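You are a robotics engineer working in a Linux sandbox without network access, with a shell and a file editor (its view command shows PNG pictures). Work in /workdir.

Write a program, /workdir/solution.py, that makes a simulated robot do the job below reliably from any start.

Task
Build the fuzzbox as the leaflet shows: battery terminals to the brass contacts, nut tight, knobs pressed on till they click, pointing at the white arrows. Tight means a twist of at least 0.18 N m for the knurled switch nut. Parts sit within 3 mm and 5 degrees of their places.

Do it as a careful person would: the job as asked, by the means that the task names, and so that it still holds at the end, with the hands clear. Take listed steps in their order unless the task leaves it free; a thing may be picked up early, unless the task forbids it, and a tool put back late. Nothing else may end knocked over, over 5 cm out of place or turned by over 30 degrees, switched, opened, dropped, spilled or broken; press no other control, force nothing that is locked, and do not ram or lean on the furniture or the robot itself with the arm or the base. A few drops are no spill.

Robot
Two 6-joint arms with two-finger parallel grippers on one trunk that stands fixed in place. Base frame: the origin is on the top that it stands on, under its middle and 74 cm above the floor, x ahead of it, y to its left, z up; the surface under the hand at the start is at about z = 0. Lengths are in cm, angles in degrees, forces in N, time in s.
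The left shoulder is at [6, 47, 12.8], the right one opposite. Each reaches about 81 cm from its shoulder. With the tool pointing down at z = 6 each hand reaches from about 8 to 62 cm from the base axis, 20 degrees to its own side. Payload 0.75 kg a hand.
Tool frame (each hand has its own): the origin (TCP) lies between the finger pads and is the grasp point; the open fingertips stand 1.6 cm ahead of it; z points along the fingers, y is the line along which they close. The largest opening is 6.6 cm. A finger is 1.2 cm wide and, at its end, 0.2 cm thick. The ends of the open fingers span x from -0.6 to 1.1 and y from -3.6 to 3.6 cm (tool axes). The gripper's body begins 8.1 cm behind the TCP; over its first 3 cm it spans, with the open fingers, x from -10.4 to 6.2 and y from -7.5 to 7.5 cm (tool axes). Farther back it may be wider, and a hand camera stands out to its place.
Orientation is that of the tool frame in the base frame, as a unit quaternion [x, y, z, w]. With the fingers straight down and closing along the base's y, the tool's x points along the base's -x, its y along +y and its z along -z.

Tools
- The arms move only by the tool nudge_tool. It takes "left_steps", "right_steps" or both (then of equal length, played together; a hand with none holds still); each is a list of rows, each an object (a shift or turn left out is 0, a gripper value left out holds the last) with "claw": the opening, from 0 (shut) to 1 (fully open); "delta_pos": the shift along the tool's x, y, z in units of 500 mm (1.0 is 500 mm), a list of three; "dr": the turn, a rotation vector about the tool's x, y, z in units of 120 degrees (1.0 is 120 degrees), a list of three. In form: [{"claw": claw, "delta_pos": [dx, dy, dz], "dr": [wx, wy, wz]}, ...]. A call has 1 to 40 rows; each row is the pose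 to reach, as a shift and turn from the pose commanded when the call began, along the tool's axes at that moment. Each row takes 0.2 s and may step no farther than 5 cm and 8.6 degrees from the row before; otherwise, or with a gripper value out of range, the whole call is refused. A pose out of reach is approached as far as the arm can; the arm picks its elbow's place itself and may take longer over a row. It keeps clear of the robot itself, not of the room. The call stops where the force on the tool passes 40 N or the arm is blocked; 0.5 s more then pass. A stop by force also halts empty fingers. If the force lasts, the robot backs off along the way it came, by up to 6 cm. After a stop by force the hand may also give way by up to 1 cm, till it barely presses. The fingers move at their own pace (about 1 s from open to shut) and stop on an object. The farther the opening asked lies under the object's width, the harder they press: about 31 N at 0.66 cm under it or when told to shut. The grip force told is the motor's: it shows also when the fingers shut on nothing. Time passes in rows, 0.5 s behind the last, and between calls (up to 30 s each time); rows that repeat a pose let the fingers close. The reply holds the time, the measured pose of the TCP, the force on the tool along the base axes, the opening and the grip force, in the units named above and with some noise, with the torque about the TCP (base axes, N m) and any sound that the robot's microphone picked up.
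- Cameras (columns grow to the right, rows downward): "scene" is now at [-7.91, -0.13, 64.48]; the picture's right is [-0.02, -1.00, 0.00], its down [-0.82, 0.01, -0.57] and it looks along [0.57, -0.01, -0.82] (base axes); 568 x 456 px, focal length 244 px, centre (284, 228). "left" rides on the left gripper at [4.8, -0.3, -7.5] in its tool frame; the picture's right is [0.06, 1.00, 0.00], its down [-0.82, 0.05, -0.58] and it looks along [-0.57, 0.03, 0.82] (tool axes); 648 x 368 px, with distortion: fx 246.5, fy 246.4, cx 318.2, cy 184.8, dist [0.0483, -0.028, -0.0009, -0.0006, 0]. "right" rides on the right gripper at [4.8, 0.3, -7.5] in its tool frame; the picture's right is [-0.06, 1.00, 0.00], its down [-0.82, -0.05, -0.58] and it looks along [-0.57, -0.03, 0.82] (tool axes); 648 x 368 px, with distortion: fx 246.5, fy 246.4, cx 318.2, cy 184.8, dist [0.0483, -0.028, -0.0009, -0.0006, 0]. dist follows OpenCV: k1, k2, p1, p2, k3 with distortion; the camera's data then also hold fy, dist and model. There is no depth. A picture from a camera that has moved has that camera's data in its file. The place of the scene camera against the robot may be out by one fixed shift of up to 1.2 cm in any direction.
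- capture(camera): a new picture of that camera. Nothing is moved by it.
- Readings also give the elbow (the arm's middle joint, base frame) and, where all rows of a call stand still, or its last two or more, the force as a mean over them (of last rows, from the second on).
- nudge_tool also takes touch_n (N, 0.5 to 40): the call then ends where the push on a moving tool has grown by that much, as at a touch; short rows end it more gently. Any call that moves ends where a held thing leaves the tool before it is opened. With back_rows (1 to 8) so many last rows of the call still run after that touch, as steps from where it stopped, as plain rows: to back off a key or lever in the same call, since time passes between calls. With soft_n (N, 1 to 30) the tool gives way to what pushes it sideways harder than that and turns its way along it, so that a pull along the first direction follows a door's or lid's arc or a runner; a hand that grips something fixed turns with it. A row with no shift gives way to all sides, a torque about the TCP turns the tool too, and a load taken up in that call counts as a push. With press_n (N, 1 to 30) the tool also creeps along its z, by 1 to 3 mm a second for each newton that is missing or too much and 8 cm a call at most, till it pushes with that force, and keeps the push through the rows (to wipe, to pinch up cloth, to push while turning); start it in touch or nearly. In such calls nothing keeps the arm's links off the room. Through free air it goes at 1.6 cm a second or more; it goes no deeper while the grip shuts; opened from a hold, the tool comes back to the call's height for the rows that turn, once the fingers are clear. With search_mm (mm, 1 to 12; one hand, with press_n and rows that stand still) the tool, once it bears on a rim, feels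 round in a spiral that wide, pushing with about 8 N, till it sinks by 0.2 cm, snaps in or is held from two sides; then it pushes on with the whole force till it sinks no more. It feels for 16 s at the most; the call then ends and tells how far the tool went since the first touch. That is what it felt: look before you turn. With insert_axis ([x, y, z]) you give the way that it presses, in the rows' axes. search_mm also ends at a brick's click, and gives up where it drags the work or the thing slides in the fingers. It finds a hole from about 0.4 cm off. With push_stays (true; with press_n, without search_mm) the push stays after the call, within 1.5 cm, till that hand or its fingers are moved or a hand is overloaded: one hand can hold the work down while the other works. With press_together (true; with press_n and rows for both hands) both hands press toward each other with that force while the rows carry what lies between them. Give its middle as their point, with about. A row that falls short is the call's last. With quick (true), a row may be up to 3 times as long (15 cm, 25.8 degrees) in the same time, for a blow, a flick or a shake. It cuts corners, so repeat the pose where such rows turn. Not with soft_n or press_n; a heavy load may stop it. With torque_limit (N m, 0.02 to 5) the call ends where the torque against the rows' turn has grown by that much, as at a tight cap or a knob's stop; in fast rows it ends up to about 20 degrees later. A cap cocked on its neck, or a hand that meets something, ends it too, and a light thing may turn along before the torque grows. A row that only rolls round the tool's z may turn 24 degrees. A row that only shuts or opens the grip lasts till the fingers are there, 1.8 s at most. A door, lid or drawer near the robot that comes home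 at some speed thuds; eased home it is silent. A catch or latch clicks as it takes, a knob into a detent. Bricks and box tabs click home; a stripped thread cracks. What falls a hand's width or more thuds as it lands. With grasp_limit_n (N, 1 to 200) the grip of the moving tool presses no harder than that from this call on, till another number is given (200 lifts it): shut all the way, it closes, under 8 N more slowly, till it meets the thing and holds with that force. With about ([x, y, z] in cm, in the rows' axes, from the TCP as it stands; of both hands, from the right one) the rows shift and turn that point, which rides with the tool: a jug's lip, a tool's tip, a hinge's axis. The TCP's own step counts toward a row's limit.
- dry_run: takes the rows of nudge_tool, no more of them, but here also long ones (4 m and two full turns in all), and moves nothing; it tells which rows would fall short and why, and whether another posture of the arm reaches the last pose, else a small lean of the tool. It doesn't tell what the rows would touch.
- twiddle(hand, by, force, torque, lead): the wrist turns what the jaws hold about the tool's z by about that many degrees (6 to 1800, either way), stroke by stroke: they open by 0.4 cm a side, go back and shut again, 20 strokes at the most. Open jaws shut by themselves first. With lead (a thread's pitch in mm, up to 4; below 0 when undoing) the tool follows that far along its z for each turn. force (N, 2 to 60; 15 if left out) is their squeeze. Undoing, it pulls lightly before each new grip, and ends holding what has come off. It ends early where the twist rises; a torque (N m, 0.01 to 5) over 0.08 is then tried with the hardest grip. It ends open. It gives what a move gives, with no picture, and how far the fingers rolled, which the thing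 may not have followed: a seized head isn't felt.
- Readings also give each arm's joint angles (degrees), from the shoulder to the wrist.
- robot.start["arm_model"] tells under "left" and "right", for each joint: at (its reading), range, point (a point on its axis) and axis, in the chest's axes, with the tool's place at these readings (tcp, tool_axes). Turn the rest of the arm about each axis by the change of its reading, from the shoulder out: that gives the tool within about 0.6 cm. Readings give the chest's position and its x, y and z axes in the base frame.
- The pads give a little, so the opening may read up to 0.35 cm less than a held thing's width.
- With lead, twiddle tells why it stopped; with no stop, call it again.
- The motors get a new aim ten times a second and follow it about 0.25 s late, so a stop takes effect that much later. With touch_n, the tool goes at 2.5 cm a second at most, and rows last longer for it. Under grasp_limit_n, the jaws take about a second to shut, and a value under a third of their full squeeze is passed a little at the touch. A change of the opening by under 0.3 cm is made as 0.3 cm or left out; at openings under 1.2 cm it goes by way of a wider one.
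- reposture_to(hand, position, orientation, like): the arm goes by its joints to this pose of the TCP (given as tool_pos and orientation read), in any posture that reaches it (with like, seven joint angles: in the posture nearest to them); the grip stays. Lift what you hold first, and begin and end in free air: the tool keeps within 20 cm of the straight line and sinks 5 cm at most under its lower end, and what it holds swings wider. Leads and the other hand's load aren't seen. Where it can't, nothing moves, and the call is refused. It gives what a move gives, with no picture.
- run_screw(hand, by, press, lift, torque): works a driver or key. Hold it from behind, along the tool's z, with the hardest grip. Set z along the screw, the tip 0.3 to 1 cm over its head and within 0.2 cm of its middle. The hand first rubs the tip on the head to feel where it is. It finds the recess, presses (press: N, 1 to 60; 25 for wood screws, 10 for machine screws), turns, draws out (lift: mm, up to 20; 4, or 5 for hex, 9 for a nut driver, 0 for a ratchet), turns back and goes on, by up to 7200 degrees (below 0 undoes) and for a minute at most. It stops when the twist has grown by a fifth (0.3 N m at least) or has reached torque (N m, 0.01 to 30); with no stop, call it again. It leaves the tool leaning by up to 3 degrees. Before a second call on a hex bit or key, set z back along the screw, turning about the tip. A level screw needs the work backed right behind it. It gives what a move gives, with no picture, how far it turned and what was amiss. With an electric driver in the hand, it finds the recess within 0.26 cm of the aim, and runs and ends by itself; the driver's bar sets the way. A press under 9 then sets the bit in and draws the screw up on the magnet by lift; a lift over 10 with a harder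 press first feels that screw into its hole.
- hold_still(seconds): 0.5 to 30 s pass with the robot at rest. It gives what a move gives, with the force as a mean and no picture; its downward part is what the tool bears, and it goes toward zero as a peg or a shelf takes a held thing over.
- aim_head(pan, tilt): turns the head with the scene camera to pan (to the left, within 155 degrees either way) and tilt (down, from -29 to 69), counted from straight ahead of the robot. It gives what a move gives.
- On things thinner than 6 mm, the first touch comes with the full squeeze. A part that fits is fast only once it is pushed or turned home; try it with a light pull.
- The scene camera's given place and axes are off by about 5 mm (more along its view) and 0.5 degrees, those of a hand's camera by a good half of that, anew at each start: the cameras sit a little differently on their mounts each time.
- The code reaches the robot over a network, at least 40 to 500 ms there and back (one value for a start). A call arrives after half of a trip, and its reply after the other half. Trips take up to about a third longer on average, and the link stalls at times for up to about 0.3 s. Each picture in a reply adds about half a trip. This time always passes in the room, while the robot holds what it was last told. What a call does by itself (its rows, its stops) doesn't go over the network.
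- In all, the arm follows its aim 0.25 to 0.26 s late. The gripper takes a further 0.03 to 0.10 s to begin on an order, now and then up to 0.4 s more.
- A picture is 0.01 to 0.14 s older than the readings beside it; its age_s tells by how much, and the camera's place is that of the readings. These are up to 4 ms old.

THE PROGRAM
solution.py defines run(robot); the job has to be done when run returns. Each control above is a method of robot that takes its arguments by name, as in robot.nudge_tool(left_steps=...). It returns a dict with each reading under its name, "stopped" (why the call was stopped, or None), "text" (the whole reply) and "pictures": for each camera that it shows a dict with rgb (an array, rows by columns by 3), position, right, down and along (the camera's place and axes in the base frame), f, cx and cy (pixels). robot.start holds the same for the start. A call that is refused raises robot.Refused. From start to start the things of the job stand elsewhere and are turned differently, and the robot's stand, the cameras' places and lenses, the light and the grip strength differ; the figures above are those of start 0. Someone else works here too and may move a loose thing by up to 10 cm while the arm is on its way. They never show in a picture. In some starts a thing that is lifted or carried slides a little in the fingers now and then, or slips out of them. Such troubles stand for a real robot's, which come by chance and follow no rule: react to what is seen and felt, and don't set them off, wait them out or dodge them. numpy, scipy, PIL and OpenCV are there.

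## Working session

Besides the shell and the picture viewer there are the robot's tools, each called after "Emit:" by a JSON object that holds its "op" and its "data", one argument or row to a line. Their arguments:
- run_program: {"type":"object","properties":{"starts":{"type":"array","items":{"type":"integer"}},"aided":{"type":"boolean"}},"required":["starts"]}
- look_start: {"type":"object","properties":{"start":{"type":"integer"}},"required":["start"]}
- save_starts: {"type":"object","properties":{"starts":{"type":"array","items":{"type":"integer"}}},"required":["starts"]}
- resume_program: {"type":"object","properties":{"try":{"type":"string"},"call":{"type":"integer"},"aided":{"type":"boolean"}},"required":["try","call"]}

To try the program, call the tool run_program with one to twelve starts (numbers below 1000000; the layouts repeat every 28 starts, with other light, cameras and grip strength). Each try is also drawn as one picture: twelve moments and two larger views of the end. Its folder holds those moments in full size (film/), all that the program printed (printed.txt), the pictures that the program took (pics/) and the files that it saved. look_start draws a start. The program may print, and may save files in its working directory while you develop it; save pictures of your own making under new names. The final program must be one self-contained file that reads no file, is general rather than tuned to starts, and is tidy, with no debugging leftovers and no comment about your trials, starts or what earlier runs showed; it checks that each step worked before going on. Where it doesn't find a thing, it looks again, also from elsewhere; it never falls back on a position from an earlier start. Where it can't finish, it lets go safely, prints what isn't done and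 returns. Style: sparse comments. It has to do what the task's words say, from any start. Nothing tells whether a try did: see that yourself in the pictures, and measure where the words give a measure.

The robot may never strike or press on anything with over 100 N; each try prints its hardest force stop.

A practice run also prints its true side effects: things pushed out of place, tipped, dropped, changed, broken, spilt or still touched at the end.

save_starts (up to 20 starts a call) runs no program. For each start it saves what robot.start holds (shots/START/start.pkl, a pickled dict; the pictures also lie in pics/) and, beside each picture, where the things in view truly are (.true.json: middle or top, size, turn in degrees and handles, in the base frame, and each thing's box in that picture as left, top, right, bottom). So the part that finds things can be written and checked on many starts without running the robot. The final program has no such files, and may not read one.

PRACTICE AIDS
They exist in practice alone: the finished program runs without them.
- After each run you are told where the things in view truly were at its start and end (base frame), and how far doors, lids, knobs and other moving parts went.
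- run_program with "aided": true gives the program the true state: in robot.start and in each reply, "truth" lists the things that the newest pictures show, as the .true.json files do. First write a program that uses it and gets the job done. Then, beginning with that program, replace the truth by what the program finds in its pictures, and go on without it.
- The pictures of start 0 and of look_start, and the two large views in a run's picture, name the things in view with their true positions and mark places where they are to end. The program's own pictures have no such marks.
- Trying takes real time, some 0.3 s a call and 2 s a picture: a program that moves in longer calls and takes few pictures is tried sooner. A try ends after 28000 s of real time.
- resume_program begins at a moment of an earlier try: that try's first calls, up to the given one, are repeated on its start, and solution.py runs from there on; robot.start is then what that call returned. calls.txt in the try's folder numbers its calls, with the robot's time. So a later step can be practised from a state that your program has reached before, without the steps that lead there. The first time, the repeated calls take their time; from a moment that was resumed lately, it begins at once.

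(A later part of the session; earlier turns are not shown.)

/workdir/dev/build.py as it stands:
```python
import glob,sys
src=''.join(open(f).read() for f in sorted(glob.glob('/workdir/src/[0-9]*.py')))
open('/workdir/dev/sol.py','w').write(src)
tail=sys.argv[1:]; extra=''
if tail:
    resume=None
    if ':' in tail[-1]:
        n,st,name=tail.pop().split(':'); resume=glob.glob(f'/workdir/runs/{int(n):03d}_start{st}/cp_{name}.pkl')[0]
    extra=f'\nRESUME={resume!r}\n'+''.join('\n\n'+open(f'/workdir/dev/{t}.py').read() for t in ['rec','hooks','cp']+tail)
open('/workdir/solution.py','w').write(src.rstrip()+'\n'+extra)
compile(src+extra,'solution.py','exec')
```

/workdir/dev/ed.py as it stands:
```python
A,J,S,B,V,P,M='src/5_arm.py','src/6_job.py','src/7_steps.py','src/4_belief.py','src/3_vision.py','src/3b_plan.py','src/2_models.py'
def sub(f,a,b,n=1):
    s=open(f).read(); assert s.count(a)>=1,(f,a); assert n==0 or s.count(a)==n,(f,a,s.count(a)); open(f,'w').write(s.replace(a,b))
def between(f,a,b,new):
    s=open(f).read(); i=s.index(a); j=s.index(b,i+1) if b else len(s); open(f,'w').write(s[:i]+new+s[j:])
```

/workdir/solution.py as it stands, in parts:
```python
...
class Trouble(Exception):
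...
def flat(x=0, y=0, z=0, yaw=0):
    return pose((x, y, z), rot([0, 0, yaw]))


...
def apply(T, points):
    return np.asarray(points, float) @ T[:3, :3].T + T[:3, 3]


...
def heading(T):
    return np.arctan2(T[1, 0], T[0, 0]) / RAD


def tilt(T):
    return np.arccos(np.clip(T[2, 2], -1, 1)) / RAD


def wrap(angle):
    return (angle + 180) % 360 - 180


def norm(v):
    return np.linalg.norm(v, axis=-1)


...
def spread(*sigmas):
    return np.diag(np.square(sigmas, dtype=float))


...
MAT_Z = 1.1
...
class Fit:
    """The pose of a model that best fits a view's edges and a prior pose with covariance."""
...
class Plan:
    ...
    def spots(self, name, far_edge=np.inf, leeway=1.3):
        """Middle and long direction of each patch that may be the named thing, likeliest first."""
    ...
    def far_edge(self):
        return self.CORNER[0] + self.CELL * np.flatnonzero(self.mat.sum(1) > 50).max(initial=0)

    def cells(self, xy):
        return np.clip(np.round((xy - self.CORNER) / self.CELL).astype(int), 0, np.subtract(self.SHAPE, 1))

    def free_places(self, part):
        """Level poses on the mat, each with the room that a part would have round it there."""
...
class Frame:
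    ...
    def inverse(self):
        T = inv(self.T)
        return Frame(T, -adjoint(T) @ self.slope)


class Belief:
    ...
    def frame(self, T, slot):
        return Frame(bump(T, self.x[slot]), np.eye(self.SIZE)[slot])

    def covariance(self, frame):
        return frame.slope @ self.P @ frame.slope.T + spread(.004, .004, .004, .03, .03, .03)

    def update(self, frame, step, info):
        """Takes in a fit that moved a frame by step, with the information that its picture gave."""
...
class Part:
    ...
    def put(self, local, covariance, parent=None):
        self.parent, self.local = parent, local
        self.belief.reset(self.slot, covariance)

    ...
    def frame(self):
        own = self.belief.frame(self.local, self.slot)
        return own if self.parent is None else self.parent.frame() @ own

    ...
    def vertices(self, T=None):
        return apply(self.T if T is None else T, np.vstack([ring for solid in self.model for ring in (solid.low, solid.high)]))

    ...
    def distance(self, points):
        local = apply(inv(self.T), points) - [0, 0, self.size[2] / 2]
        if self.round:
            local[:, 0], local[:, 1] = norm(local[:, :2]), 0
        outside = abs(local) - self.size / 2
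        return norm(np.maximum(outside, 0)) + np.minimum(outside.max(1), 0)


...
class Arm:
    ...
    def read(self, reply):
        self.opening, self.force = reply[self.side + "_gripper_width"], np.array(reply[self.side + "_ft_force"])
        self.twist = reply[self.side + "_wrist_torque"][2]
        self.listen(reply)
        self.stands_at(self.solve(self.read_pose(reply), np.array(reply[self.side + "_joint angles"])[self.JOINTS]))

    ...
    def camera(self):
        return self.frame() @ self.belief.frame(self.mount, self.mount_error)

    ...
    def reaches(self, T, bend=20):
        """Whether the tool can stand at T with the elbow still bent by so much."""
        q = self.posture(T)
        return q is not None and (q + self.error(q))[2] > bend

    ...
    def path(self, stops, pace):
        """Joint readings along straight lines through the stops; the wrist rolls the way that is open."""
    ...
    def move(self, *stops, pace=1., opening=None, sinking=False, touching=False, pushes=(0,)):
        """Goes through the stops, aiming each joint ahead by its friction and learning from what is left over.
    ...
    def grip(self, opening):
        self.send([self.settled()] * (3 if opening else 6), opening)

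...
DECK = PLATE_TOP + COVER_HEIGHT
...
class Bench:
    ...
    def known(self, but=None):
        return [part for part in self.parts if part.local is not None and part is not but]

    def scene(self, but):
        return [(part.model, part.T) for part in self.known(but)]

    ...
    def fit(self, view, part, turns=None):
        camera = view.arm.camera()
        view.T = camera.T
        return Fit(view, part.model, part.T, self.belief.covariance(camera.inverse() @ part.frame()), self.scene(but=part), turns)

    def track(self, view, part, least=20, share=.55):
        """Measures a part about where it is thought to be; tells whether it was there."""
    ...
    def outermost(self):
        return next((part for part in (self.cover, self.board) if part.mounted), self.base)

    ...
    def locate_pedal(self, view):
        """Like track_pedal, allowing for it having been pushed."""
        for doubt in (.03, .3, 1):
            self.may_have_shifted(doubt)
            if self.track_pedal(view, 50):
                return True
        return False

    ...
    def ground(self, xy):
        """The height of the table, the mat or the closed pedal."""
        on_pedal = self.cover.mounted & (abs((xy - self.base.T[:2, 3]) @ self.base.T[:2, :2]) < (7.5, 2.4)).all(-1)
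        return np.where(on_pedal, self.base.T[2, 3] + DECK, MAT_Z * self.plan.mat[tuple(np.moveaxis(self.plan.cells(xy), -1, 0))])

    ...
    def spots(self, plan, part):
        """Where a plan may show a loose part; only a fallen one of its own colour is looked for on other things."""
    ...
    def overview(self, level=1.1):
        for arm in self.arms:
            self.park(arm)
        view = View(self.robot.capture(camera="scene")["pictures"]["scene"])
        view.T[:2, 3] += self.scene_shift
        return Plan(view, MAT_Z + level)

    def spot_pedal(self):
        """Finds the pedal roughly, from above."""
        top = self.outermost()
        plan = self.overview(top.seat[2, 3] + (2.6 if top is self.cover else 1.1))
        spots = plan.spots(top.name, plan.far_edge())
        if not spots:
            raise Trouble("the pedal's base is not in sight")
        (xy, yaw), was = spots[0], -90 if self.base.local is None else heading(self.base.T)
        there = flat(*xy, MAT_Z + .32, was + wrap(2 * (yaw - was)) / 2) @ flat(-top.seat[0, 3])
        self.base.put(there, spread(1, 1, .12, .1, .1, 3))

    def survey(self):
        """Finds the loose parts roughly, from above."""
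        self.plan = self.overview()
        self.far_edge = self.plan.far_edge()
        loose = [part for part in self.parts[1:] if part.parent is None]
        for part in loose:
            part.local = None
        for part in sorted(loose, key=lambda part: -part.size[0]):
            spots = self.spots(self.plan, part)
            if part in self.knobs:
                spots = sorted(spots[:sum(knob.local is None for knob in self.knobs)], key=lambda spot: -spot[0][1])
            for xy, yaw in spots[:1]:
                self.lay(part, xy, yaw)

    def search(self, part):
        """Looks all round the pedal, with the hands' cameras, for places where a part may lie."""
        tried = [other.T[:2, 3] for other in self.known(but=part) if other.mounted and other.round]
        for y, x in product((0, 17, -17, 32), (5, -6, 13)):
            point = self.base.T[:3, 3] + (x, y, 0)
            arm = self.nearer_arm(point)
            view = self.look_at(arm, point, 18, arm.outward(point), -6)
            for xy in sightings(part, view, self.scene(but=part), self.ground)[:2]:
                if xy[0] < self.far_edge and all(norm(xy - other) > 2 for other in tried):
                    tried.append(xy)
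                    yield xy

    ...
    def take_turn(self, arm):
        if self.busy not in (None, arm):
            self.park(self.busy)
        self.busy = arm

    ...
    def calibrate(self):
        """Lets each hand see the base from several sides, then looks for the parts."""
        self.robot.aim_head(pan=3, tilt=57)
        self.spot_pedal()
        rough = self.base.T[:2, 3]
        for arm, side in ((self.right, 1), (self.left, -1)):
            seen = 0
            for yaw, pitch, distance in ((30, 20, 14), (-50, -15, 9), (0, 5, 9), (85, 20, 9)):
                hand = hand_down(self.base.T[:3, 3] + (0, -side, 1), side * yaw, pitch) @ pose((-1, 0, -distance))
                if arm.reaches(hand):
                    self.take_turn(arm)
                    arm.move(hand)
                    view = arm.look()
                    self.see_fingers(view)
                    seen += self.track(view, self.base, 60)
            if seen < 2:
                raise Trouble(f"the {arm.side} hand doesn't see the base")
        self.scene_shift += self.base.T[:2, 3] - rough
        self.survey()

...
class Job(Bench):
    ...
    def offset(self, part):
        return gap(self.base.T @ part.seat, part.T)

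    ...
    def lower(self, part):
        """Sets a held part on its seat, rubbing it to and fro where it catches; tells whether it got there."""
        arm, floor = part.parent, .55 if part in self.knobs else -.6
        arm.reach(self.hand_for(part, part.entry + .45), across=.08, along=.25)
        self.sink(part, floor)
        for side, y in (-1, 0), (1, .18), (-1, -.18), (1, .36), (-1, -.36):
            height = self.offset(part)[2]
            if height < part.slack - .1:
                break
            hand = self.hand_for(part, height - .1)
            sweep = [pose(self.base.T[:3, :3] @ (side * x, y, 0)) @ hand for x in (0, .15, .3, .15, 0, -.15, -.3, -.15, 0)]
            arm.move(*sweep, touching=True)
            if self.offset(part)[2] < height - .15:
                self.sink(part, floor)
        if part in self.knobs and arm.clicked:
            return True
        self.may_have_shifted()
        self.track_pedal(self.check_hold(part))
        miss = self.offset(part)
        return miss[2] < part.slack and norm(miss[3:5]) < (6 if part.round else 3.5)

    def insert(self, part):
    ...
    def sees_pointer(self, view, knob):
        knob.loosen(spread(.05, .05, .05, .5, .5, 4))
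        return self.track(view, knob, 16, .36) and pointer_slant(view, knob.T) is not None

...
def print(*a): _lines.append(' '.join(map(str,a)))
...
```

View /workdir/tmp/a.png

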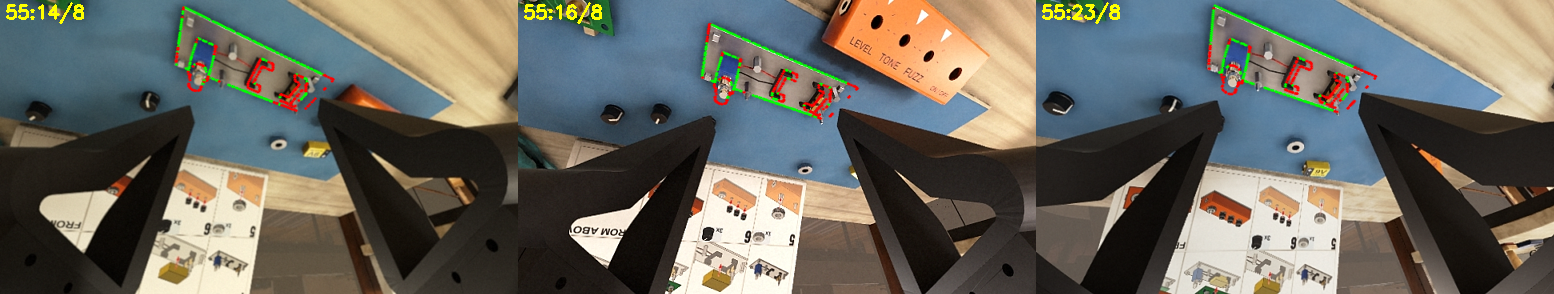

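```bash
cd /workdir && cat > tmp/e3.py <<'E'
import sys; sys.path.insert(0,'dev')
from ed import *
between(J,"    def spot_pedal(self):","    def survey(self):",'''    def spot_pedal(self):
        """Finds the pedal roughly, from above."""
        top = self.outermost()
        for pan, down in (3, 57), (-18, 62), (22, 52):
            self.robot.aim_head(pan=pan, tilt=down)
            plan = self.overview(top.seat[2, 3] + (2.6 if top is self.cover else 1.1))
            for xy, yaw in plan.spots(top.name, plan.far_edge())[:1]:
                was = yaw if self.base.local is None else heading(self.base.T)
                there = flat(*xy, MAT_Z + .32, was + wrap(2 * (yaw - was)) / 2) @ flat(-top.seat[0, 3])
                return self.base.put(there, spread(1, 1, .12, .1, .1, 3))
        raise Trouble("the pedal's base is not in sight")

    def face_base(self, view):
        """Of the two ways round that the base may stand, takes the one that fits a view better."""
        def merit(local):
            self.base.local = local
            return self.fit(view, self.base).merit
        self.base.local = max([self.base.local, self.base.local @ flat(yaw=180)], key=merit)

''')
sub(J,"""        self.robot.aim_head(pan=3, tilt=57)
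        self.spot_pedal()""","        self.spot_pedal()")
sub(J,"for yaw, pitch, distance in ((30, 20, 14)","for yaw, pitch, distance in 2 * ((30, 20, 14)")
sub(J,"""                if arm.reaches(hand):
                    self.take_turn(arm)
                    arm.move(hand)""","""                if seen < 4 and arm.reaches(hand):
                    self.take_turn(arm)
                    arm.move(hand)""")
sub(J,"""                    seen += self.track(view, self.base, 60)""","""                    if arm is self.right and not seen:
                        self.face_base(view)
                    seen += self.track(view, self.base, 60, .75)""")
E
python3 tmp/e3.py && python3 dev/build.py && awk 'length>135{print FILENAME": "FNR": "length}' src/*.py; awk '{if(length>120)c++}END{print c" lines >120 of "NR}' solution.py; python3 -m pyflakes solution.py 2>&1 | head; grep -n "#" solution.py | grep -v -- "-----" | cut -c1-170; grep -n -E "print\(|open\(|pickle|truth" solution.py
```

```text
src/7_steps.py: 67: 138
30 lines >120 of 1997
python3.13: No module named pyflakes
116:# typical colour, spread of brightness, spread of hue
226:# Each part has its origin under its middle. On the base, +x is the switch's end and +y the arrows' side.
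836:    # How far a joint stays behind its aim: by sag and by friction, each plus a part per cm of gravity's lever
1154:    # ---- seeing
1336:    # ---- moving
1445:    # ---- picking
1518:        if part.upset and part in self.knobs:  # they look alike, so any loose one may be the one that fell
1626:        if borne:  # it rests on the lower finger, which has to be tipped for it to slide off
1648:    # ---- placing
1779:    # ---- the nut
1867:    # ---- the knobs
1941:    # ---- the whole
1996:        print(f"Stopped: {error}. Not done: {', '.join(step[0] for step in steps)}.")
```

```bash
cd /workdir && cat > tmp/unused.py <<'E'
import ast,collections
t=ast.parse(open('/workdir/solution.py').read())
loads=collections.Counter(); stores={}
for n in ast.walk(t):
    if isinstance(n,ast.Name): 
        (loads.update([n.id]) if isinstance(n.ctx,ast.Load) else stores.setdefault(n.id,n.lineno))
    elif isinstance(n,ast.Attribute):
        (loads.update([n.attr]) if isinstance(n.ctx,ast.Load) else stores.setdefault(n.attr,n.lineno))
    elif isinstance(n,(ast.FunctionDef,ast.ClassDef)): stores.setdefault(n.name,n.lineno)
    elif isinstance(n,ast.alias): stores.setdefault(n.asname or n.name,n.lineno)
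print([(k,v) for k,v in stores.items() if not loads[k] and not k.startswith('_')])
for f in ast.walk(t):
    if isinstance(f,ast.FunctionDef):
        used={n.id for n in ast.walk(f) if isinstance(n,ast.Name) and isinstance(n.ctx,ast.Load)}
        names={a.arg for a in f.args.args}|{n.id for n in ast.walk(f) if isinstance(n,ast.Name) and isinstance(n.ctx,ast.Store)}
        un=names-used-{'self','_'}
        if un: print(f.name,un)
E
python3 tmp/unused.py; awk 'length>125{print FILENAME":"FNR": "$0}' src/*.py
```

```text
[('run', 1988)]
outline {'eye'}
src/3b_plan.py:89:     corners, normals, paints = map(np.array, zip(*[(hull.points[face], plane[:3], solid.paint) for solid, hull in hulls.items()
src/3b_plan.py:141:         places = [flat(*xy, ground(xy), self.rng.uniform(0, 360)) for xy in self.rng.normal(near, 1 + part.size[0] / 5, (96, 2))]
src/4_belief.py:116:         return apply(self.T if T is None else T, np.vstack([ring for solid in self.model for ring in (solid.low, solid.high)]))
src/5_arm.py:165:         It ends with a row for each push: degrees by which the shoulder bears down, the other joints keeping the force upright.
src/6_job.py:82:         return Fit(view, part.model, part.T, self.belief.covariance(camera.inverse() @ part.frame()), self.scene(but=part), turns)
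src/6_job.py:135:         return np.where(on_pedal, self.base.T[2, 3] + DECK, MAT_Z * self.plan.mat[tuple(np.moveaxis(self.plan.cells(xy), -1, 0))])
src/6_job.py:247:         mistaken = any(other.mounted and other.round and other.distance([vertices.mean(0)])[0] < 0 for other in self.known(but=part))
src/7_steps.py:31:             cost = abs(lean) / 10 + (norm(rolls) / 170) ** 2 + part.round * max(0, abs(rolls[1]) - 135) / 8 + (arm is not nearer)
src/7_steps.py:49:         rolls = [(side * roll, roll) for roll in (0, 15, 30, 45, 90, 104) for side in (1, -1) if roll < 50 or tilt(part.T) > 150]
src/7_steps.py:67:         places = [(T, 4 * max(0, 4.5 - room) + norm(T[:2, 3] - part.T[:2, 3]) / 8) for T, room in self.plan.free_places(part) if room > 1]
src/7_steps.py:296:         if norm(miss[:2]) > .4 or miss[2] > (.6 if part.round else part.slack + .15) or norm(miss[3:5]) > (8 if part.round else 4):
src/7_steps.py:433:         """Pushes a knob down its shaft ever harder, keeping it pointed at its arrow, till it clicks or slides in the grip."""
src/7_steps.py:494:             seen = [knob for knob in self.knobs if knob in unchecked and self.locate_pedal(view) and self.sees_pointer(view, knob)]
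```

```bash
cd /workdir && cat > tmp/e4.py <<'E'
import sys; sys.path.insert(0,'dev')
from ed import *
sub(P,"""    corners, normals, paints = map(np.array, zip(*[(hull.points[face], plane[:3], solid.paint) for solid, hull in hulls.items()
                                                   for face, plane in zip(hull.simplices, hull.equations)]))
""","""    faces = [(hull.points[face], plane[:3], solid.paint)
             for solid, hull in hulls.items() for face, plane in zip(hull.simplices, hull.equations)]
    corners, normals, paints = map(np.array, zip(*faces))
""")
sub(P,"""        places = [flat(*xy, ground(xy), self.rng.uniform(0, 360)) for xy in self.rng.normal(near, 1 + part.size[0] / 5, (96, 2))]
""","""        places = [flat(*xy, ground(xy), self.rng.uniform(0, 360))
                  for xy in self.rng.normal(near, 1 + part.size[0] / 5, (96, 2))]
""")
sub(B,"""        return apply(self.T if T is None else T, np.vstack([ring for solid in self.model for ring in (solid.low, solid.high)]))
""","""        rings = [ring for solid in self.model for ring in (solid.low, solid.high)]
        return apply(self.T if T is None else T, np.vstack(rings))
""")
sub(A,"It ends with a row for each push: degrees by which the shoulder bears down, the other joints keeping the force upright.",
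      "It ends with a row for each push: degrees by which the shoulder bears down, with the force kept upright.")
sub(J,"""        return Fit(view, part.model, part.T, self.belief.covariance(camera.inverse() @ part.frame()), self.scene(but=part), turns)
""","""        covariance = self.belief.covariance(camera.inverse() @ part.frame())
        return Fit(view, part.model, part.T, covariance, self.scene(but=part), turns)
""")
sub(J,"""        return np.where(on_pedal, self.base.T[2, 3] + DECK, MAT_Z * self.plan.mat[tuple(np.moveaxis(self.plan.cells(xy), -1, 0))])
""","""        on_mat = self.plan.mat[tuple(np.moveaxis(self.plan.cells(xy), -1, 0))]
        return np.where(on_pedal, self.base.T[2, 3] + DECK, MAT_Z * on_mat)
""")
sub(J,"""        mistaken = any(other.mounted and other.round and other.distance([vertices.mean(0)])[0] < 0 for other in self.known(but=part))
""","""        mistaken = any(other.distance([vertices.mean(0)])[0] < 0 for other in self.fittings(but=part))
""")
sub(J,"tried = [other.T[:2, 3] for other in self.known(but=part) if other.mounted and other.round]","tried = [other.T[:2, 3] for other in self.fittings(but=part)]")
sub(J,"""    def scene(self, but):""",'''    def fittings(self, but):
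        """The nut and knobs that are on, and must not be mistaken for loose ones."""
        return [part for part in self.known(but) if part.mounted and part.round]

    def scene(self, but):''')
sub(S,"""            cost = abs(lean) / 10 + (norm(rolls) / 170) ** 2 + part.round * max(0, abs(rolls[1]) - 135) / 8 + (arm is not nearer)
            options.append((cost, arm, grasp, here, there))
""","""            wound = (norm(rolls) / 170) ** 2 + part.round * max(0, abs(rolls[1]) - 135) / 8
            options.append((abs(lean) / 10 + wound + (arm is not nearer), arm, grasp, here, there))
""")
sub(S,"""        rolls = [(side * roll, roll) for roll in (0, 15, 30, 45, 90, 104) for side in (1, -1) if roll < 50 or tilt(part.T) > 150]
""","""        rolls = [(side * roll, roll) for roll in (0, 15, 30, 45, 90, 104) for side in (1, -1)
                 if roll < 50 or tilt(part.T) > 150]
""")
sub(S,"""        places = [(T, 4 * max(0, 4.5 - room) + norm(T[:2, 3] - part.T[:2, 3]) / 8) for T, room in self.plan.free_places(part) if room > 1]
""","""        places = [(T, 4 * max(0, 4.5 - room) + norm(T[:2, 3] - part.T[:2, 3]) / 8)
                  for T, room in self.plan.free_places(part) if room > 1]
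""")
sub(S,"""        miss = self.offset(part)
        if norm(miss[:2]) > .4 or miss[2] > (.6 if part.round else part.slack + .15) or norm(miss[3:5]) > (8 if part.round else 4):
""","""        miss, (height, slant) = self.offset(part), (.6, 8) if part.round else (part.slack + .15, 4)
        if norm(miss[:2]) > .4 or miss[2] > height or norm(miss[3:5]) > slant:
""")
sub(S,"Pushes a knob down its shaft ever harder, keeping it pointed at its arrow, till it clicks or slides in the grip.",
      "Pushes a knob down ever harder, keeping it pointed at its arrow, till it clicks or slides in the grip.")
sub(S,"""            seen = [knob for knob in self.knobs if knob in unchecked and self.locate_pedal(view) and self.sees_pointer(view, knob)]
""","""            seen = [knob for knob in self.knobs
                    if knob in unchecked and self.locate_pedal(view) and self.sees_pointer(view, knob)]
""")
E
python3 tmp/e4.py && python3 dev/build.py && python3 tmp/unused.py && python3 -c "import solution" && awk 'length>125' solution.py | wc -l; python3 dev/build.py full
```

```text
[('run', 2000)]
outline {'eye'}
0
```

Emit:
{"op": "run_program", "data": {
  "starts": [56,57,58,59,60,61,62,63,64,65,66,67]
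}}

```text
start 56: the program ran to its end; ended at 881 s after 456 calls; force stops 0; side effects: none; picture: runs/057_start56/film.png
truly, at the start (base frame, cm): yellow pedal battery middle [43.2, 20.1, 2.0], turned 105.0 degrees; fuzz circuit board middle [26.5, -17.0, 3.6], turned -90.0 degrees; orange pedal cover middle [16.6, 15.5, 2.4], turned -64.0 degrees; knurled switch nut middle [36.3, 12.4, 1.7], turned -55.0 degrees; black pedal knob middle [37.5, -2.0, 2.0], turned -65.0 degrees; black pedal knob middle [34.6, -7.4, 2.0], turned 103.0 degrees; black pedal knob middle [41.5, -15.0, 2.0], turned -137.0 degrees; pedal base middle [27.5, 4.0, 4.1], turned -90.0 degrees; pedal parts board middle [34.0, 4.0, 1.1], turned -90.0 degrees; fuzzbox leaflet middle [59.8, -1.9, 13.3], turned -90.0 degrees; teal t-shirt middle [59.2, -34.8, 4.4], its own corners (two of the hem, then the upper outer ends) [[49.8, -35.6, 0.3], [60.2, -32.9, 0.2], [51.1, -47.6, 1.2], [52.3, -28.8, 0.1]], the middle of its top edge [70.2, -38.0, 0.5], 12% lying open
truly, at the end (base frame, cm): fuzz circuit board middle [27.2, 5.7, 5.0], turned -93.0 degrees; orange pedal cover middle [27.1, 3.9, 3.4], turned -93.0 degrees; knurled switch nut middle [26.8, -1.7, 5.7], turned -139.0 degrees; black pedal knob middle [27.4, 9.4, 6.1], turned -92.0 degrees; black pedal knob middle [27.3, 6.0, 6.1], turned -92.0 degrees; black pedal knob middle [27.1, 2.6, 6.1], turned -91.0 degrees; teal t-shirt middle [59.2, -34.8, 4.4], its own corners (two of the hem, then the upper outer ends) [[49.8, -35.6, 0.3], [60.2, -32.9, 0.2], [51.1, -47.6, 1.2], [52.3, -28.8, 0.1]], the middle of its top edge [70.2, -38.0, 0.5], 12% lying open; pedal base middle [27.1, 3.9, 4.1], turned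 -93.0 degrees; pedal parts board middle [34.0, 4.0, 1.1], turned -90.0 degrees
the circuit board sits badly i; stopped in row 10 (right hand); the knob is not where it was; the pedal is not in sight; DONE

start 57: the program ran to its end; ended at 467 s after 316 calls; force stops 0; side effects: none; picture: runs/057_start57/film.png
truly, at the start (base frame, cm): yellow pedal battery middle [39.9, 26.5, 2.0], turned -142.0 degrees; fuzz circuit board middle [26.5, -17.0, 3.6], turned -90.0 degrees; orange pedal cover middle [18.7, 16.2, 2.7], turned 180.0 degrees; knurled switch nut middle [35.6, 12.8, 1.7], turned 75.0 degrees; black pedal knob middle [42.5, -5.5, 2.0], turned -44.0 degrees; black pedal knob middle [37.5, -7.8, 2.0], turned -105.0 degrees; black pedal knob middle [39.3, -15.6, 2.0], turned -121.0 degrees; pedal base middle [27.5, 4.0, 4.1], turned -90.0 degrees; pedal parts board middle [34.0, 4.0, 1.1], turned -90.0 degrees; fuzzbox leaflet middle [60.3, 7.3, 13.3], turned -90.0 degrees; teal t-shirt middle [59.2, -34.8, 4.4], its own corners (two of the hem, then the upper outer ends) [[49.8, -35.6, 0.3], [60.2, -32.9, 0.2], [51.1, -47.6, 1.2], [52.3, -28.8, 0.1]], the middle of its top edge [70.2, -38.0, 0.5], 12% lying open
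truly, at the end (base frame, cm): fuzz circuit board middle [27.2, 5.7, 5.0], turned -94.0 degrees; orange pedal cover middle [27.1, 3.8, 3.4], turned -94.0 degrees; knurled switch nut middle [26.6, -1.8, 5.7], turned -24.0 degrees; black pedal knob middle [27.4, 9.4, 6.1], turned -96.0 degrees; black pedal knob middle [27.2, 6.0, 6.1], turned -93.0 degrees; black pedal knob middle [27.0, 2.6, 6.1], turned -94.0 degrees; teal t-shirt middle [59.2, -34.8, 4.4], its own corners (two of the hem, then the upper outer ends) [[49.8, -35.6, 0.3], [60.2, -32.9, 0.2], [51.1, -47.6, 1.2], [52.3, -28.8, 0.1]], the middle of its top edge [70.2, -38.0, 0.5], 12% lying open; pedal base middle [27.0, 3.8, 4.1], turned -94.0 degrees; pedal parts board middle [34.0, 4.0, 1.1], turned -90.0 degrees; fuzzbox leaflet middle [60.3, 7.3, 13.3], turned -90.0 degrees
DONE

start 58: the program ran to its end; ended at 507 s after 339 calls; force stops 0; side effects: none; picture: runs/057_start58/film.png
truly, at the start (base frame, cm): yellow pedal battery middle [37.3, 16.5, 2.0], turned 153.0 degrees; fuzz circuit board middle [26.5, -17.0, 3.6], turned -90.0 degrees; orange pedal cover middle [38.5, 28.7, 2.8], turned -20.0 degrees; knurled switch nut middle [43.3, 13.2, 1.7], turned -92.0 degrees; black pedal knob middle [35.2, -2.0, 2.0], turned -49.0 degrees; black pedal knob middle [40.2, -6.1, 2.0], turned -24.0 degrees; black pedal knob middle [43.5, -12.2, 2.0], turned 140.0 degrees; pedal base middle [27.5, 4.0, 4.1], turned -90.0 degrees; pedal parts board middle [34.0, 4.0, 1.1], turned -90.0 degrees; fuzzbox leaflet middle [59.2, 1.8, 13.3], turned -91.0 degrees; teal t-shirt middle [59.2, -34.8, 4.4], its own corners (two of the hem, then the upper outer ends) [[49.8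, -35.6, 0.3], [60.2, -32.9, 0.2], [51.1, -47.6, 1.2], [52.3, -28.8, 0.1]], the middle of its top edge [70.2, -38.0, 0.5], 12% lying open
truly, at the end (base frame, cm): fuzz circuit board middle [27.3, 5.7, 5.0], turned -92.0 degrees; orange pedal cover middle [27.2, 3.9, 3.4], turned -93.0 degrees; knurled switch nut middle [26.9, -1.7, 5.7], turned -53.0 degrees; black pedal knob middle [27.5, 9.4, 6.1], turned -93.0 degrees; black pedal knob middle [27.3, 6.0, 6.1], turned -94.0 degrees; black pedal knob middle [27.2, 2.6, 6.1], turned -93.0 degrees; teal t-shirt middle [59.2, -34.8, 4.4], its own corners (two of the hem, then the upper outer ends) [[49.8, -35.6, 0.3], [60.2, -32.9, 0.2], [51.1, -47.6, 1.2], [52.3, -28.8, 0.1]], the middle of its top edge [70.2, -38.0, 0.5], 12% lying open; pedal base middle [27.2, 3.9, 4.1], turned -93.0 degrees; pedal parts board middle [34.0, 4.0, 1.1], turned -90.0 degrees
the battery is not where it wa; DONE

start 59: the program ran to its end; ended at 613 s after 377 calls; force stops 0; side effects: none; picture: runs/057_start59/film.png
truly, at the start (base frame, cm): yellow pedal battery middle [34.8, 23.9, 2.0], turned -5.0 degrees; fuzz circuit board middle [26.5, -17.0, 3.6], turned -90.0 degrees; orange pedal cover middle [36.8, 31.0, 2.8], turned 7.0 degrees; knurled switch nut middle [42.3, 11.8, 1.7], turned 36.0 degrees; black pedal knob middle [43.3, -5.4, 2.0], turned -110.0 degrees; black pedal knob middle [38.3, -10.2, 2.0], turned 147.0 degrees; black pedal knob middle [41.5, -14.6, 2.0], turned 125.0 degrees; pedal base middle [27.5, 4.0, 4.1], turned -90.0 degrees; pedal parts board middle [34.0, 4.0, 1.1], turned -90.0 degrees; fuzzbox leaflet middle [58.5, 4.0, 13.3], turned -90.0 degrees; teal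 t-shirt middle [59.2, -34.8, 4.4], its own corners (two of the hem, then the upper outer ends) [[49.8, -35.6, 0.3], [60.2, -32.9, 0.2], [51.1, -47.6, 1.2], [52.3, -28.8, 0.1]], the middle of its top edge [70.2, -38.0, 0.5], 12% lying open
truly, at the end (base frame, cm): fuzz circuit board middle [27.0, 5.5, 5.0], turned -95.0 degrees; orange pedal cover middle [27.0, 3.7, 3.4], turned -95.0 degrees; knurled switch nut middle [26.5, -1.9, 5.7], turned -4.0 degrees; black pedal knob middle [27.3, 9.2, 6.1], turned -94.0 degrees; black pedal knob middle [27.1, 5.8, 6.1], turned -94.0 degrees; black pedal knob middle [26.8, 2.4, 6.1], turned -96.0 degrees; teal t-shirt middle [59.2, -34.8, 4.4], its own corners (two of the hem, then the upper outer ends) [[49.8, -35.6, 0.3], [60.2, -32.9, 0.2], [51.1, -47.6, 1.2], [52.3, -28.8, 0.1]], the middle of its top edge [70.2, -38.0, 0.5], 12% lying open; pedal base middle [27.0, 3.7, 4.1], turned -95.0 degrees; pedal parts board middle [34.0, 4.0, 1.1], turned -90.0 degrees
stopped in row 7 (right hand):; DONE

start 60: the program ran to its end; ended at 484 s after 339 calls; force stops 1, the hardest at 41 N; side effects: none; picture: runs/057_start60/film.png
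truly, at the start (base frame, cm): yellow pedal battery middle [35.0, 22.1, 2.0], turned -177.0 degrees; fuzz circuit board middle [26.5, -17.0, 3.6], turned -90.0 degrees; orange pedal cover middle [32.7, 29.5, 2.8], turned 4.0 degrees; knurled switch nut middle [38.5, 10.0, 1.7], turned -90.0 degrees; black pedal knob middle [37.5, -2.0, 2.0], turned -65.0 degrees; black pedal knob middle [41.9, -6.8, 2.0], turned 86.0 degrees; black pedal knob middle [38.6, -16.3, 2.0], turned -95.0 degrees; pedal base middle [27.5, 4.0, 4.1], turned -90.0 degrees; pedal parts board middle [34.0, 4.0, 1.1], turned -90.0 degrees; fuzzbox leaflet middle [60.0, 3.7, 13.3], turned -89.0 degrees
truly, at the end (base frame, cm): fuzz circuit board middle [27.2, 5.8, 5.0], turned -93.0 degrees; orange pedal cover middle [27.2, 3.9, 3.4], turned -93.0 degrees; knurled switch nut middle [26.9, -1.7, 5.7], turned -157.0 degrees; black pedal knob middle [27.4, 9.5, 6.1], turned -94.0 degrees; black pedal knob middle [27.2, 6.1, 6.1], turned -93.0 degrees; black pedal knob middle [27.1, 2.7, 6.1], turned -94.0 degrees; teal t-shirt middle [59.2, -34.8, 4.4], its own corners (two of the hem, then the upper outer ends) [[49.8, -35.6, 0.3], [60.2, -32.9, 0.2], [51.1, -47.6, 1.2], [52.3, -28.8, 0.1]], the middle of its top edge [70.2, -38.0, 0.5], 12% lying open; pedal base middle [27.2, 3.9, 4.1], turned -93.0 degrees; pedal parts board middle [34.0, 4.0, 1.1], turned -90.0 degrees
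DONE

start 61: the program ran to its end; ended at 543 s after 379 calls; force stops 0; side effects: none; picture: runs/057_start61/film.png
truly, at the start (base frame, cm): yellow pedal battery middle [42.9, 26.2, 2.0], turned -51.0 degrees; fuzz circuit board middle [26.5, -17.0, 3.6], turned -90.0 degrees; orange pedal cover middle [28.6, 27.3, 2.8], turned -73.0 degrees; knurled switch nut middle [38.6, 12.2, 1.7], turned 146.0 degrees; black pedal knob middle [37.7, -4.0, 2.0], turned -99.0 degrees; black pedal knob middle [40.7, -8.5, 2.0], turned 178.0 degrees; black pedal knob middle [42.9, -17.9, 2.0], turned 84.0 degrees; pedal base middle [27.5, 4.0, 4.1], turned -90.0 degrees; pedal parts board middle [34.0, 4.0, 1.1], turned -90.0 degrees; fuzzbox leaflet middle [59.9, 3.5, 13.3], turned -91.0 degrees; teal t-shirt middle [59.2, -34.8, 4.4], its own corners (two of the hem, then the upper outer ends) [[49.8, -35.6, 0.3], [60.2, -32.9, 0.2], [51.1, -47.6, 1.2], [52.3, -28.8, 0.1]], the middle of its top edge [70.2, -38.0, 0.5], 12% lying open
truly, at the end (base frame, cm): orange pedal cover middle [26.7, 3.8, 3.4], turned -96.0 degrees; knurled switch nut middle [26.1, -1.7, 5.7], turned 74.0 degrees; black pedal knob middle [27.4, 9.3, 6.1], turned -97.0 degrees; black pedal knob middle [27.0, 6.0, 6.1], turned -95.0 degrees; black pedal knob middle [26.6, 2.6, 6.1], turned -96.0 degrees; teal t-shirt middle [59.2, -34.8, 4.4], its own corners (two of the hem, then the upper outer ends) [[49.8, -35.6, 0.3], [60.2, -32.9, 0.2], [51.1, -47.6, 1.2], [52.3, -28.8, 0.1]], the middle of its top edge [70.2, -38.0, 0.5], 12% lying open; pedal base middle [26.7, 3.8, 4.1], turned -96.0 degrees; pedal parts board middle [34.0, 4.0, 1.1], turned -90.0 degrees
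DONE

start 62: the program ran to its end; ended at 539 s after 369 calls; force stops 0; side effects: none; picture: runs/057_start62/film.png
truly, at the start (base frame, cm): yellow pedal battery middle [34.9, 27.3, 2.0], turned 15.0 degrees; fuzz circuit board middle [26.5, -17.0, 3.6], turned -90.0 degrees; orange pedal cover middle [27.5, 24.5, 2.8], turned -94.0 degrees; knurled switch nut middle [40.4, 12.9, 1.7], turned 79.0 degrees; black pedal knob middle [37.5, -2.0, 2.0], turned -65.0 degrees; black pedal knob middle [42.2, -7.8, 2.0], turned -28.0 degrees; black pedal knob middle [40.3, -15.6, 2.0], turned 36.0 degrees; pedal base middle [27.5, 4.0, 4.1], turned -90.0 degrees; pedal parts board middle [34.0, 4.0, 1.1], turned -90.0 degrees; fuzzbox leaflet middle [60.5, -0.4, 13.3], turned -90.0 degrees
truly, at the end (base frame, cm): fuzz circuit board middle [27.2, 5.6, 5.0], turned -95.0 degrees; orange pedal cover middle [27.1, 3.7, 3.4], turned -95.0 degrees; knurled switch nut middle [26.5, -1.8, 5.7], turned 36.0 degrees; black pedal knob middle [27.5, 9.3, 6.1], turned -95.0 degrees; black pedal knob middle [27.2, 5.9, 6.1], turned -96.0 degrees; black pedal knob middle [26.9, 2.5, 6.1], turned -95.0 degrees; teal t-shirt middle [59.2, -34.8, 4.4], its own corners (two of the hem, then the upper outer ends) [[49.8, -35.6, 0.3], [60.2, -32.9, 0.2], [51.1, -47.6, 1.2], [52.3, -28.8, 0.1]], the middle of its top edge [70.2, -38.0, 0.5], 12% lying open; pedal base middle [27.0, 3.8, 4.1], turned -95.0 degrees; pedal parts board middle [34.0, 4.0, 1.1], turned -90.0 degrees
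the circuit board sits badly i; DONE

start 63: the program ran to its end; ended at 564 s after 382 calls; force stops 0; side effects: none; picture: runs/057_start63/film.png
truly, at the start (base frame, cm): yellow pedal battery middle [34.8, 22.0, 2.0], turned 152.0 degrees; fuzz circuit board middle [26.5, -17.0, 3.6], turned -90.0 degrees; orange pedal cover middle [37.3, 30.9, 2.8], turned 165.0 degrees; knurled switch nut middle [37.2, 13.6, 1.7], turned -78.0 degrees; black pedal knob middle [43.2, -5.3, 2.0], turned 102.0 degrees; black pedal knob middle [42.7, -12.2, 2.0], turned 61.0 degrees; black pedal knob middle [35.1, -16.5, 2.0], turned 116.0 degrees; pedal base middle [27.5, 4.0, 4.1], turned -90.0 degrees; pedal parts board middle [34.0, 4.0, 1.1], turned -90.0 degrees; fuzzbox leaflet middle [59.8, 5.5, 13.3], turned -90.0 degrees; teal t-shirt middle [59.2, -34.7, 4.4], its own corners (two of the hem, then the upper outer ends) [[49.8, -35.5, 0.3], [60.2, -32.9, 0.2], [51.1, -47.6, 1.2], [52.3, -28.8, 0.1]], the middle of its top edge [70.2, -37.9, 0.5], 12% lying open
truly, at the end (base frame, cm): orange pedal cover middle [27.2, 3.8, 3.4], turned -94.0 degrees; knurled switch nut middle [26.8, -1.8, 5.7], turned -146.0 degrees; black pedal knob middle [27.5, 9.4, 6.1], turned -95.0 degrees; black pedal knob middle [27.3, 6.0, 6.1], turned -94.0 degrees; black pedal knob middle [27.0, 2.6, 6.1], turned -93.0 degrees; teal t-shirt middle [59.2, -34.7, 4.4], its own corners (two of the hem, then the upper outer ends) [[49.8, -35.5, 0.3], [60.2, -32.9, 0.2], [51.1, -47.6, 1.2], [52.3, -28.8, 0.1]], the middle of its top edge [70.2, -37.9, 0.5], 12% lying open; pedal base middle [27.1, 3.8, 4.1], turned -94.0 degrees; pedal parts board middle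 [34.0, 4.0, 1.1], turned -90.0 degrees
DONE

start 64: the program ran to its end; ended at 782 s after 412 calls; force stops 0; side effects: none; picture: runs/057_start64/film.png
truly, at the start (base frame, cm): yellow pedal battery middle [37.7, 28.4, 2.0], turned 34.0 degrees; fuzz circuit board middle [26.5, -17.0, 3.6], turned -90.0 degrees; orange pedal cover middle [27.3, 18.5, 2.8], turned 172.0 degrees; knurled switch nut middle [42.1, 11.7, 1.7], turned 25.0 degrees; black pedal knob middle [40.1, -3.9, 2.0], turned -25.0 degrees; black pedal knob middle [37.5, -7.8, 2.0], turned -105.0 degrees; black pedal knob middle [41.5, -13.9, 2.0], turned -71.0 degrees; pedal base middle [27.5, 4.0, 4.1], turned -90.0 degrees; pedal parts board middle [34.0, 4.0, 1.1], turned -90.0 degrees; fuzzbox leaflet middle [59.0, 1.7, 13.3], turned -90.0 degrees; teal t-shirt middle [59.2, -34.8, 4.4], its own corners (two of the hem, then the upper outer ends) [[49.8, -35.6, 0.3], [60.2, -32.9, 0.2], [51.1, -47.6, 1.2], [52.3, -28.8, 0.1]], the middle of its top edge [70.2, -38.0, 0.5], 12% lying open
truly, at the end (base frame, cm): fuzz circuit board middle [27.1, 5.7, 5.0], turned -94.0 degrees; orange pedal cover middle [27.0, 3.8, 3.4], turned -94.0 degrees; knurled switch nut middle [26.6, -1.8, 5.7], turned -59.0 degrees; black pedal knob middle [27.4, 9.3, 6.1], turned -94.0 degrees; black pedal knob middle [27.1, 6.0, 6.1], turned -94.0 degrees; black pedal knob middle [26.9, 2.6, 6.1], turned -94.0 degrees; teal t-shirt middle [59.2, -34.8, 4.4], its own corners (two of the hem, then the upper outer ends) [[49.8, -35.6, 0.3], [60.2, -32.9, 0.2], [51.1, -47.6, 1.2], [52.3, -28.8, 0.1]], the middle of its top edge [70.2, -38.0, 0.5], 12% lying open; pedal base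 middle [27.0, 3.8, 4.1], turned -94.0 degrees; pedal parts board middle [34.0, 4.0, 1.1], turned -90.0 degrees
stopped in row 2 (left hand): ; TURN nut l w2.8 37>40 t179>104; DONE

start 65: the program ran to its end; ended at 565 s after 389 calls; force stops 0; side effects: none; picture: runs/057_start65/film.png
truly, at the start (base frame, cm): yellow pedal battery middle [39.3, 27.8, 2.0], turned -36.0 degrees; fuzz circuit board middle [26.5, -17.0, 3.6], turned -90.0 degrees; orange pedal cover middle [27.5, 24.5, 2.8], turned -94.0 degrees; knurled switch nut middle [37.4, 21.8, 1.7], turned 117.0 degrees; black pedal knob middle [37.5, -2.0, 2.0], turned -65.0 degrees; black pedal knob middle [34.8, -6.1, 2.0], turned -87.0 degrees; black pedal knob middle [37.9, -11.7, 2.0], turned 77.0 degrees; pedal base middle [27.5, 4.0, 4.1], turned -90.0 degrees; pedal parts board middle [34.0, 4.0, 1.1], turned -90.0 degrees; fuzzbox leaflet middle [59.7, 2.8, 13.3], turned -88.0 degrees
truly, at the end (base frame, cm): orange pedal cover middle [27.2, 3.8, 3.4], turned -93.0 degrees; knurled switch nut middle [26.8, -1.7, 5.7], turned 19.0 degrees; black pedal knob middle [27.4, 9.4, 6.1], turned -93.0 degrees; black pedal knob middle [27.3, 6.0, 6.1], turned -92.0 degrees; black pedal knob middle [27.1, 2.6, 6.1], turned -92.0 degrees; teal t-shirt middle [59.2, -34.8, 4.4], its own corners (two of the hem, then the upper outer ends) [[49.8, -35.6, 0.3], [60.2, -32.9, 0.2], [51.1, -47.6, 1.2], [52.3, -28.8, 0.1]], the middle of its top edge [70.2, -38.0, 0.5], 12% lying open; pedal base middle [27.1, 3.9, 4.1], turned -93.0 degrees; pedal parts board middle [34.0, 4.0, 1.1], turned -90.0 degrees
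DONE

start 66: the program ran to its end; ended at 538 s after 359 calls; force stops 0; side effects: none; picture: runs/057_start66/film.png
truly, at the start (base frame, cm): yellow pedal battery middle [42.1, 14.5, 2.0], turned -114.0 degrees; fuzz circuit board middle [26.5, -17.0, 3.6], turned -90.0 degrees; orange pedal cover middle [22.2, 19.1, 2.8], turned -5.0 degrees; knurled switch nut middle [35.3, 11.8, 1.7], turned -167.0 degrees; black pedal knob middle [39.3, -3.3, 2.0], turned 112.0 degrees; black pedal knob middle [43.2, -5.3, 2.0], turned 175.0 degrees; black pedal knob middle [42.3, -15.9, 2.0], turned 78.0 degrees; pedal base middle [27.5, 4.0, 4.1], turned -90.0 degrees; pedal parts board middle [34.0, 4.0, 1.1], turned -90.0 degrees; fuzzbox leaflet middle [59.6, 0.8, 13.3], turned -93.0 degrees; teal t-shirt middle [59.2, -34.8, 4.4], its own corners (two of the hem, then the upper outer ends) [[49.8, -35.6, 0.3], [60.2, -32.9, 0.2], [51.1, -47.6, 1.2], [52.3, -28.8, 0.1]], the middle of its top edge [70.2, -38.0, 0.5], 12% lying open
truly, at the end (base frame, cm): orange pedal cover middle [27.1, 3.6, 3.4], turned -92.0 degrees; knurled switch nut middle [26.9, -1.9, 5.7], turned 82.0 degrees; black pedal knob middle [27.3, 9.2, 6.1], turned -92.0 degrees; black pedal knob middle [27.2, 5.8, 6.1], turned -92.0 degrees; black pedal knob middle [27.1, 2.4, 6.1], turned -93.0 degrees; teal t-shirt middle [59.2, -34.8, 4.4], its own corners (two of the hem, then the upper outer ends) [[49.8, -35.6, 0.3], [60.2, -32.9, 0.2], [51.1, -47.6, 1.2], [52.3, -28.8, 0.1]], the middle of its top edge [70.2, -38.0, 0.5], 12% lying open; pedal base middle [27.1, 3.7, 4.1], turned -92.0 degrees; pedal parts board middle [34.0, 4.0, 1.1], turned -90.0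 degrees
DONE

start 67: the program ran to its end; ended at 529 s after 342 calls; force stops 0; side effects: none; picture: runs/057_start67/film.png
truly, at the start (base frame, cm): yellow pedal battery middle [43.2, 16.8, 2.0], turned -64.0 degrees; fuzz circuit board middle [26.5, -17.0, 3.6], turned -90.0 degrees; orange pedal cover middle [35.5, 29.5, 2.8], turned -29.0 degrees; knurled switch nut middle [38.5, 10.0, 1.7], turned -90.0 degrees; black pedal knob middle [43.3, -2.5, 2.0], turned -74.0 degrees; black pedal knob middle [42.5, -8.1, 2.0], turned -168.0 degrees; black pedal knob middle [37.5, -13.6, 2.0], turned -50.0 degrees; pedal base middle [27.5, 4.0, 4.1], turned -90.0 degrees; pedal parts board middle [34.0, 4.0, 1.1], turned -90.0 degrees; fuzzbox leaflet middle [58.5, 4.0, 13.3], turned -90.0 degrees
truly, at the end (base frame, cm): orange pedal cover middle [27.3, 3.8, 3.4], turned -93.0 degrees; knurled switch nut middle [26.9, -1.8, 5.7], turned -144.0 degrees; black pedal knob middle [27.6, 9.4, 6.1], turned -95.0 degrees; black pedal knob middle [27.4, 6.0, 6.1], turned -93.0 degrees; black pedal knob middle [27.2, 2.6, 6.1], turned -94.0 degrees; teal t-shirt middle [59.2, -34.7, 4.4], its own corners (two of the hem, then the upper outer ends) [[49.8, -35.5, 0.3], [60.2, -32.9, 0.2], [51.1, -47.6, 1.2], [52.3, -28.8, 0.1]], the middle of its top edge [70.2, -37.9, 0.5], 12% lying open; pedal base middle [27.2, 3.8, 4.1], turned -93.0 degrees; pedal parts board middle [34.0, 4.0, 1.1], turned -90.0 degrees; fuzzbox leaflet middle [58.5, 4.0, 13.3], turned -90.0 degrees
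DONE
```

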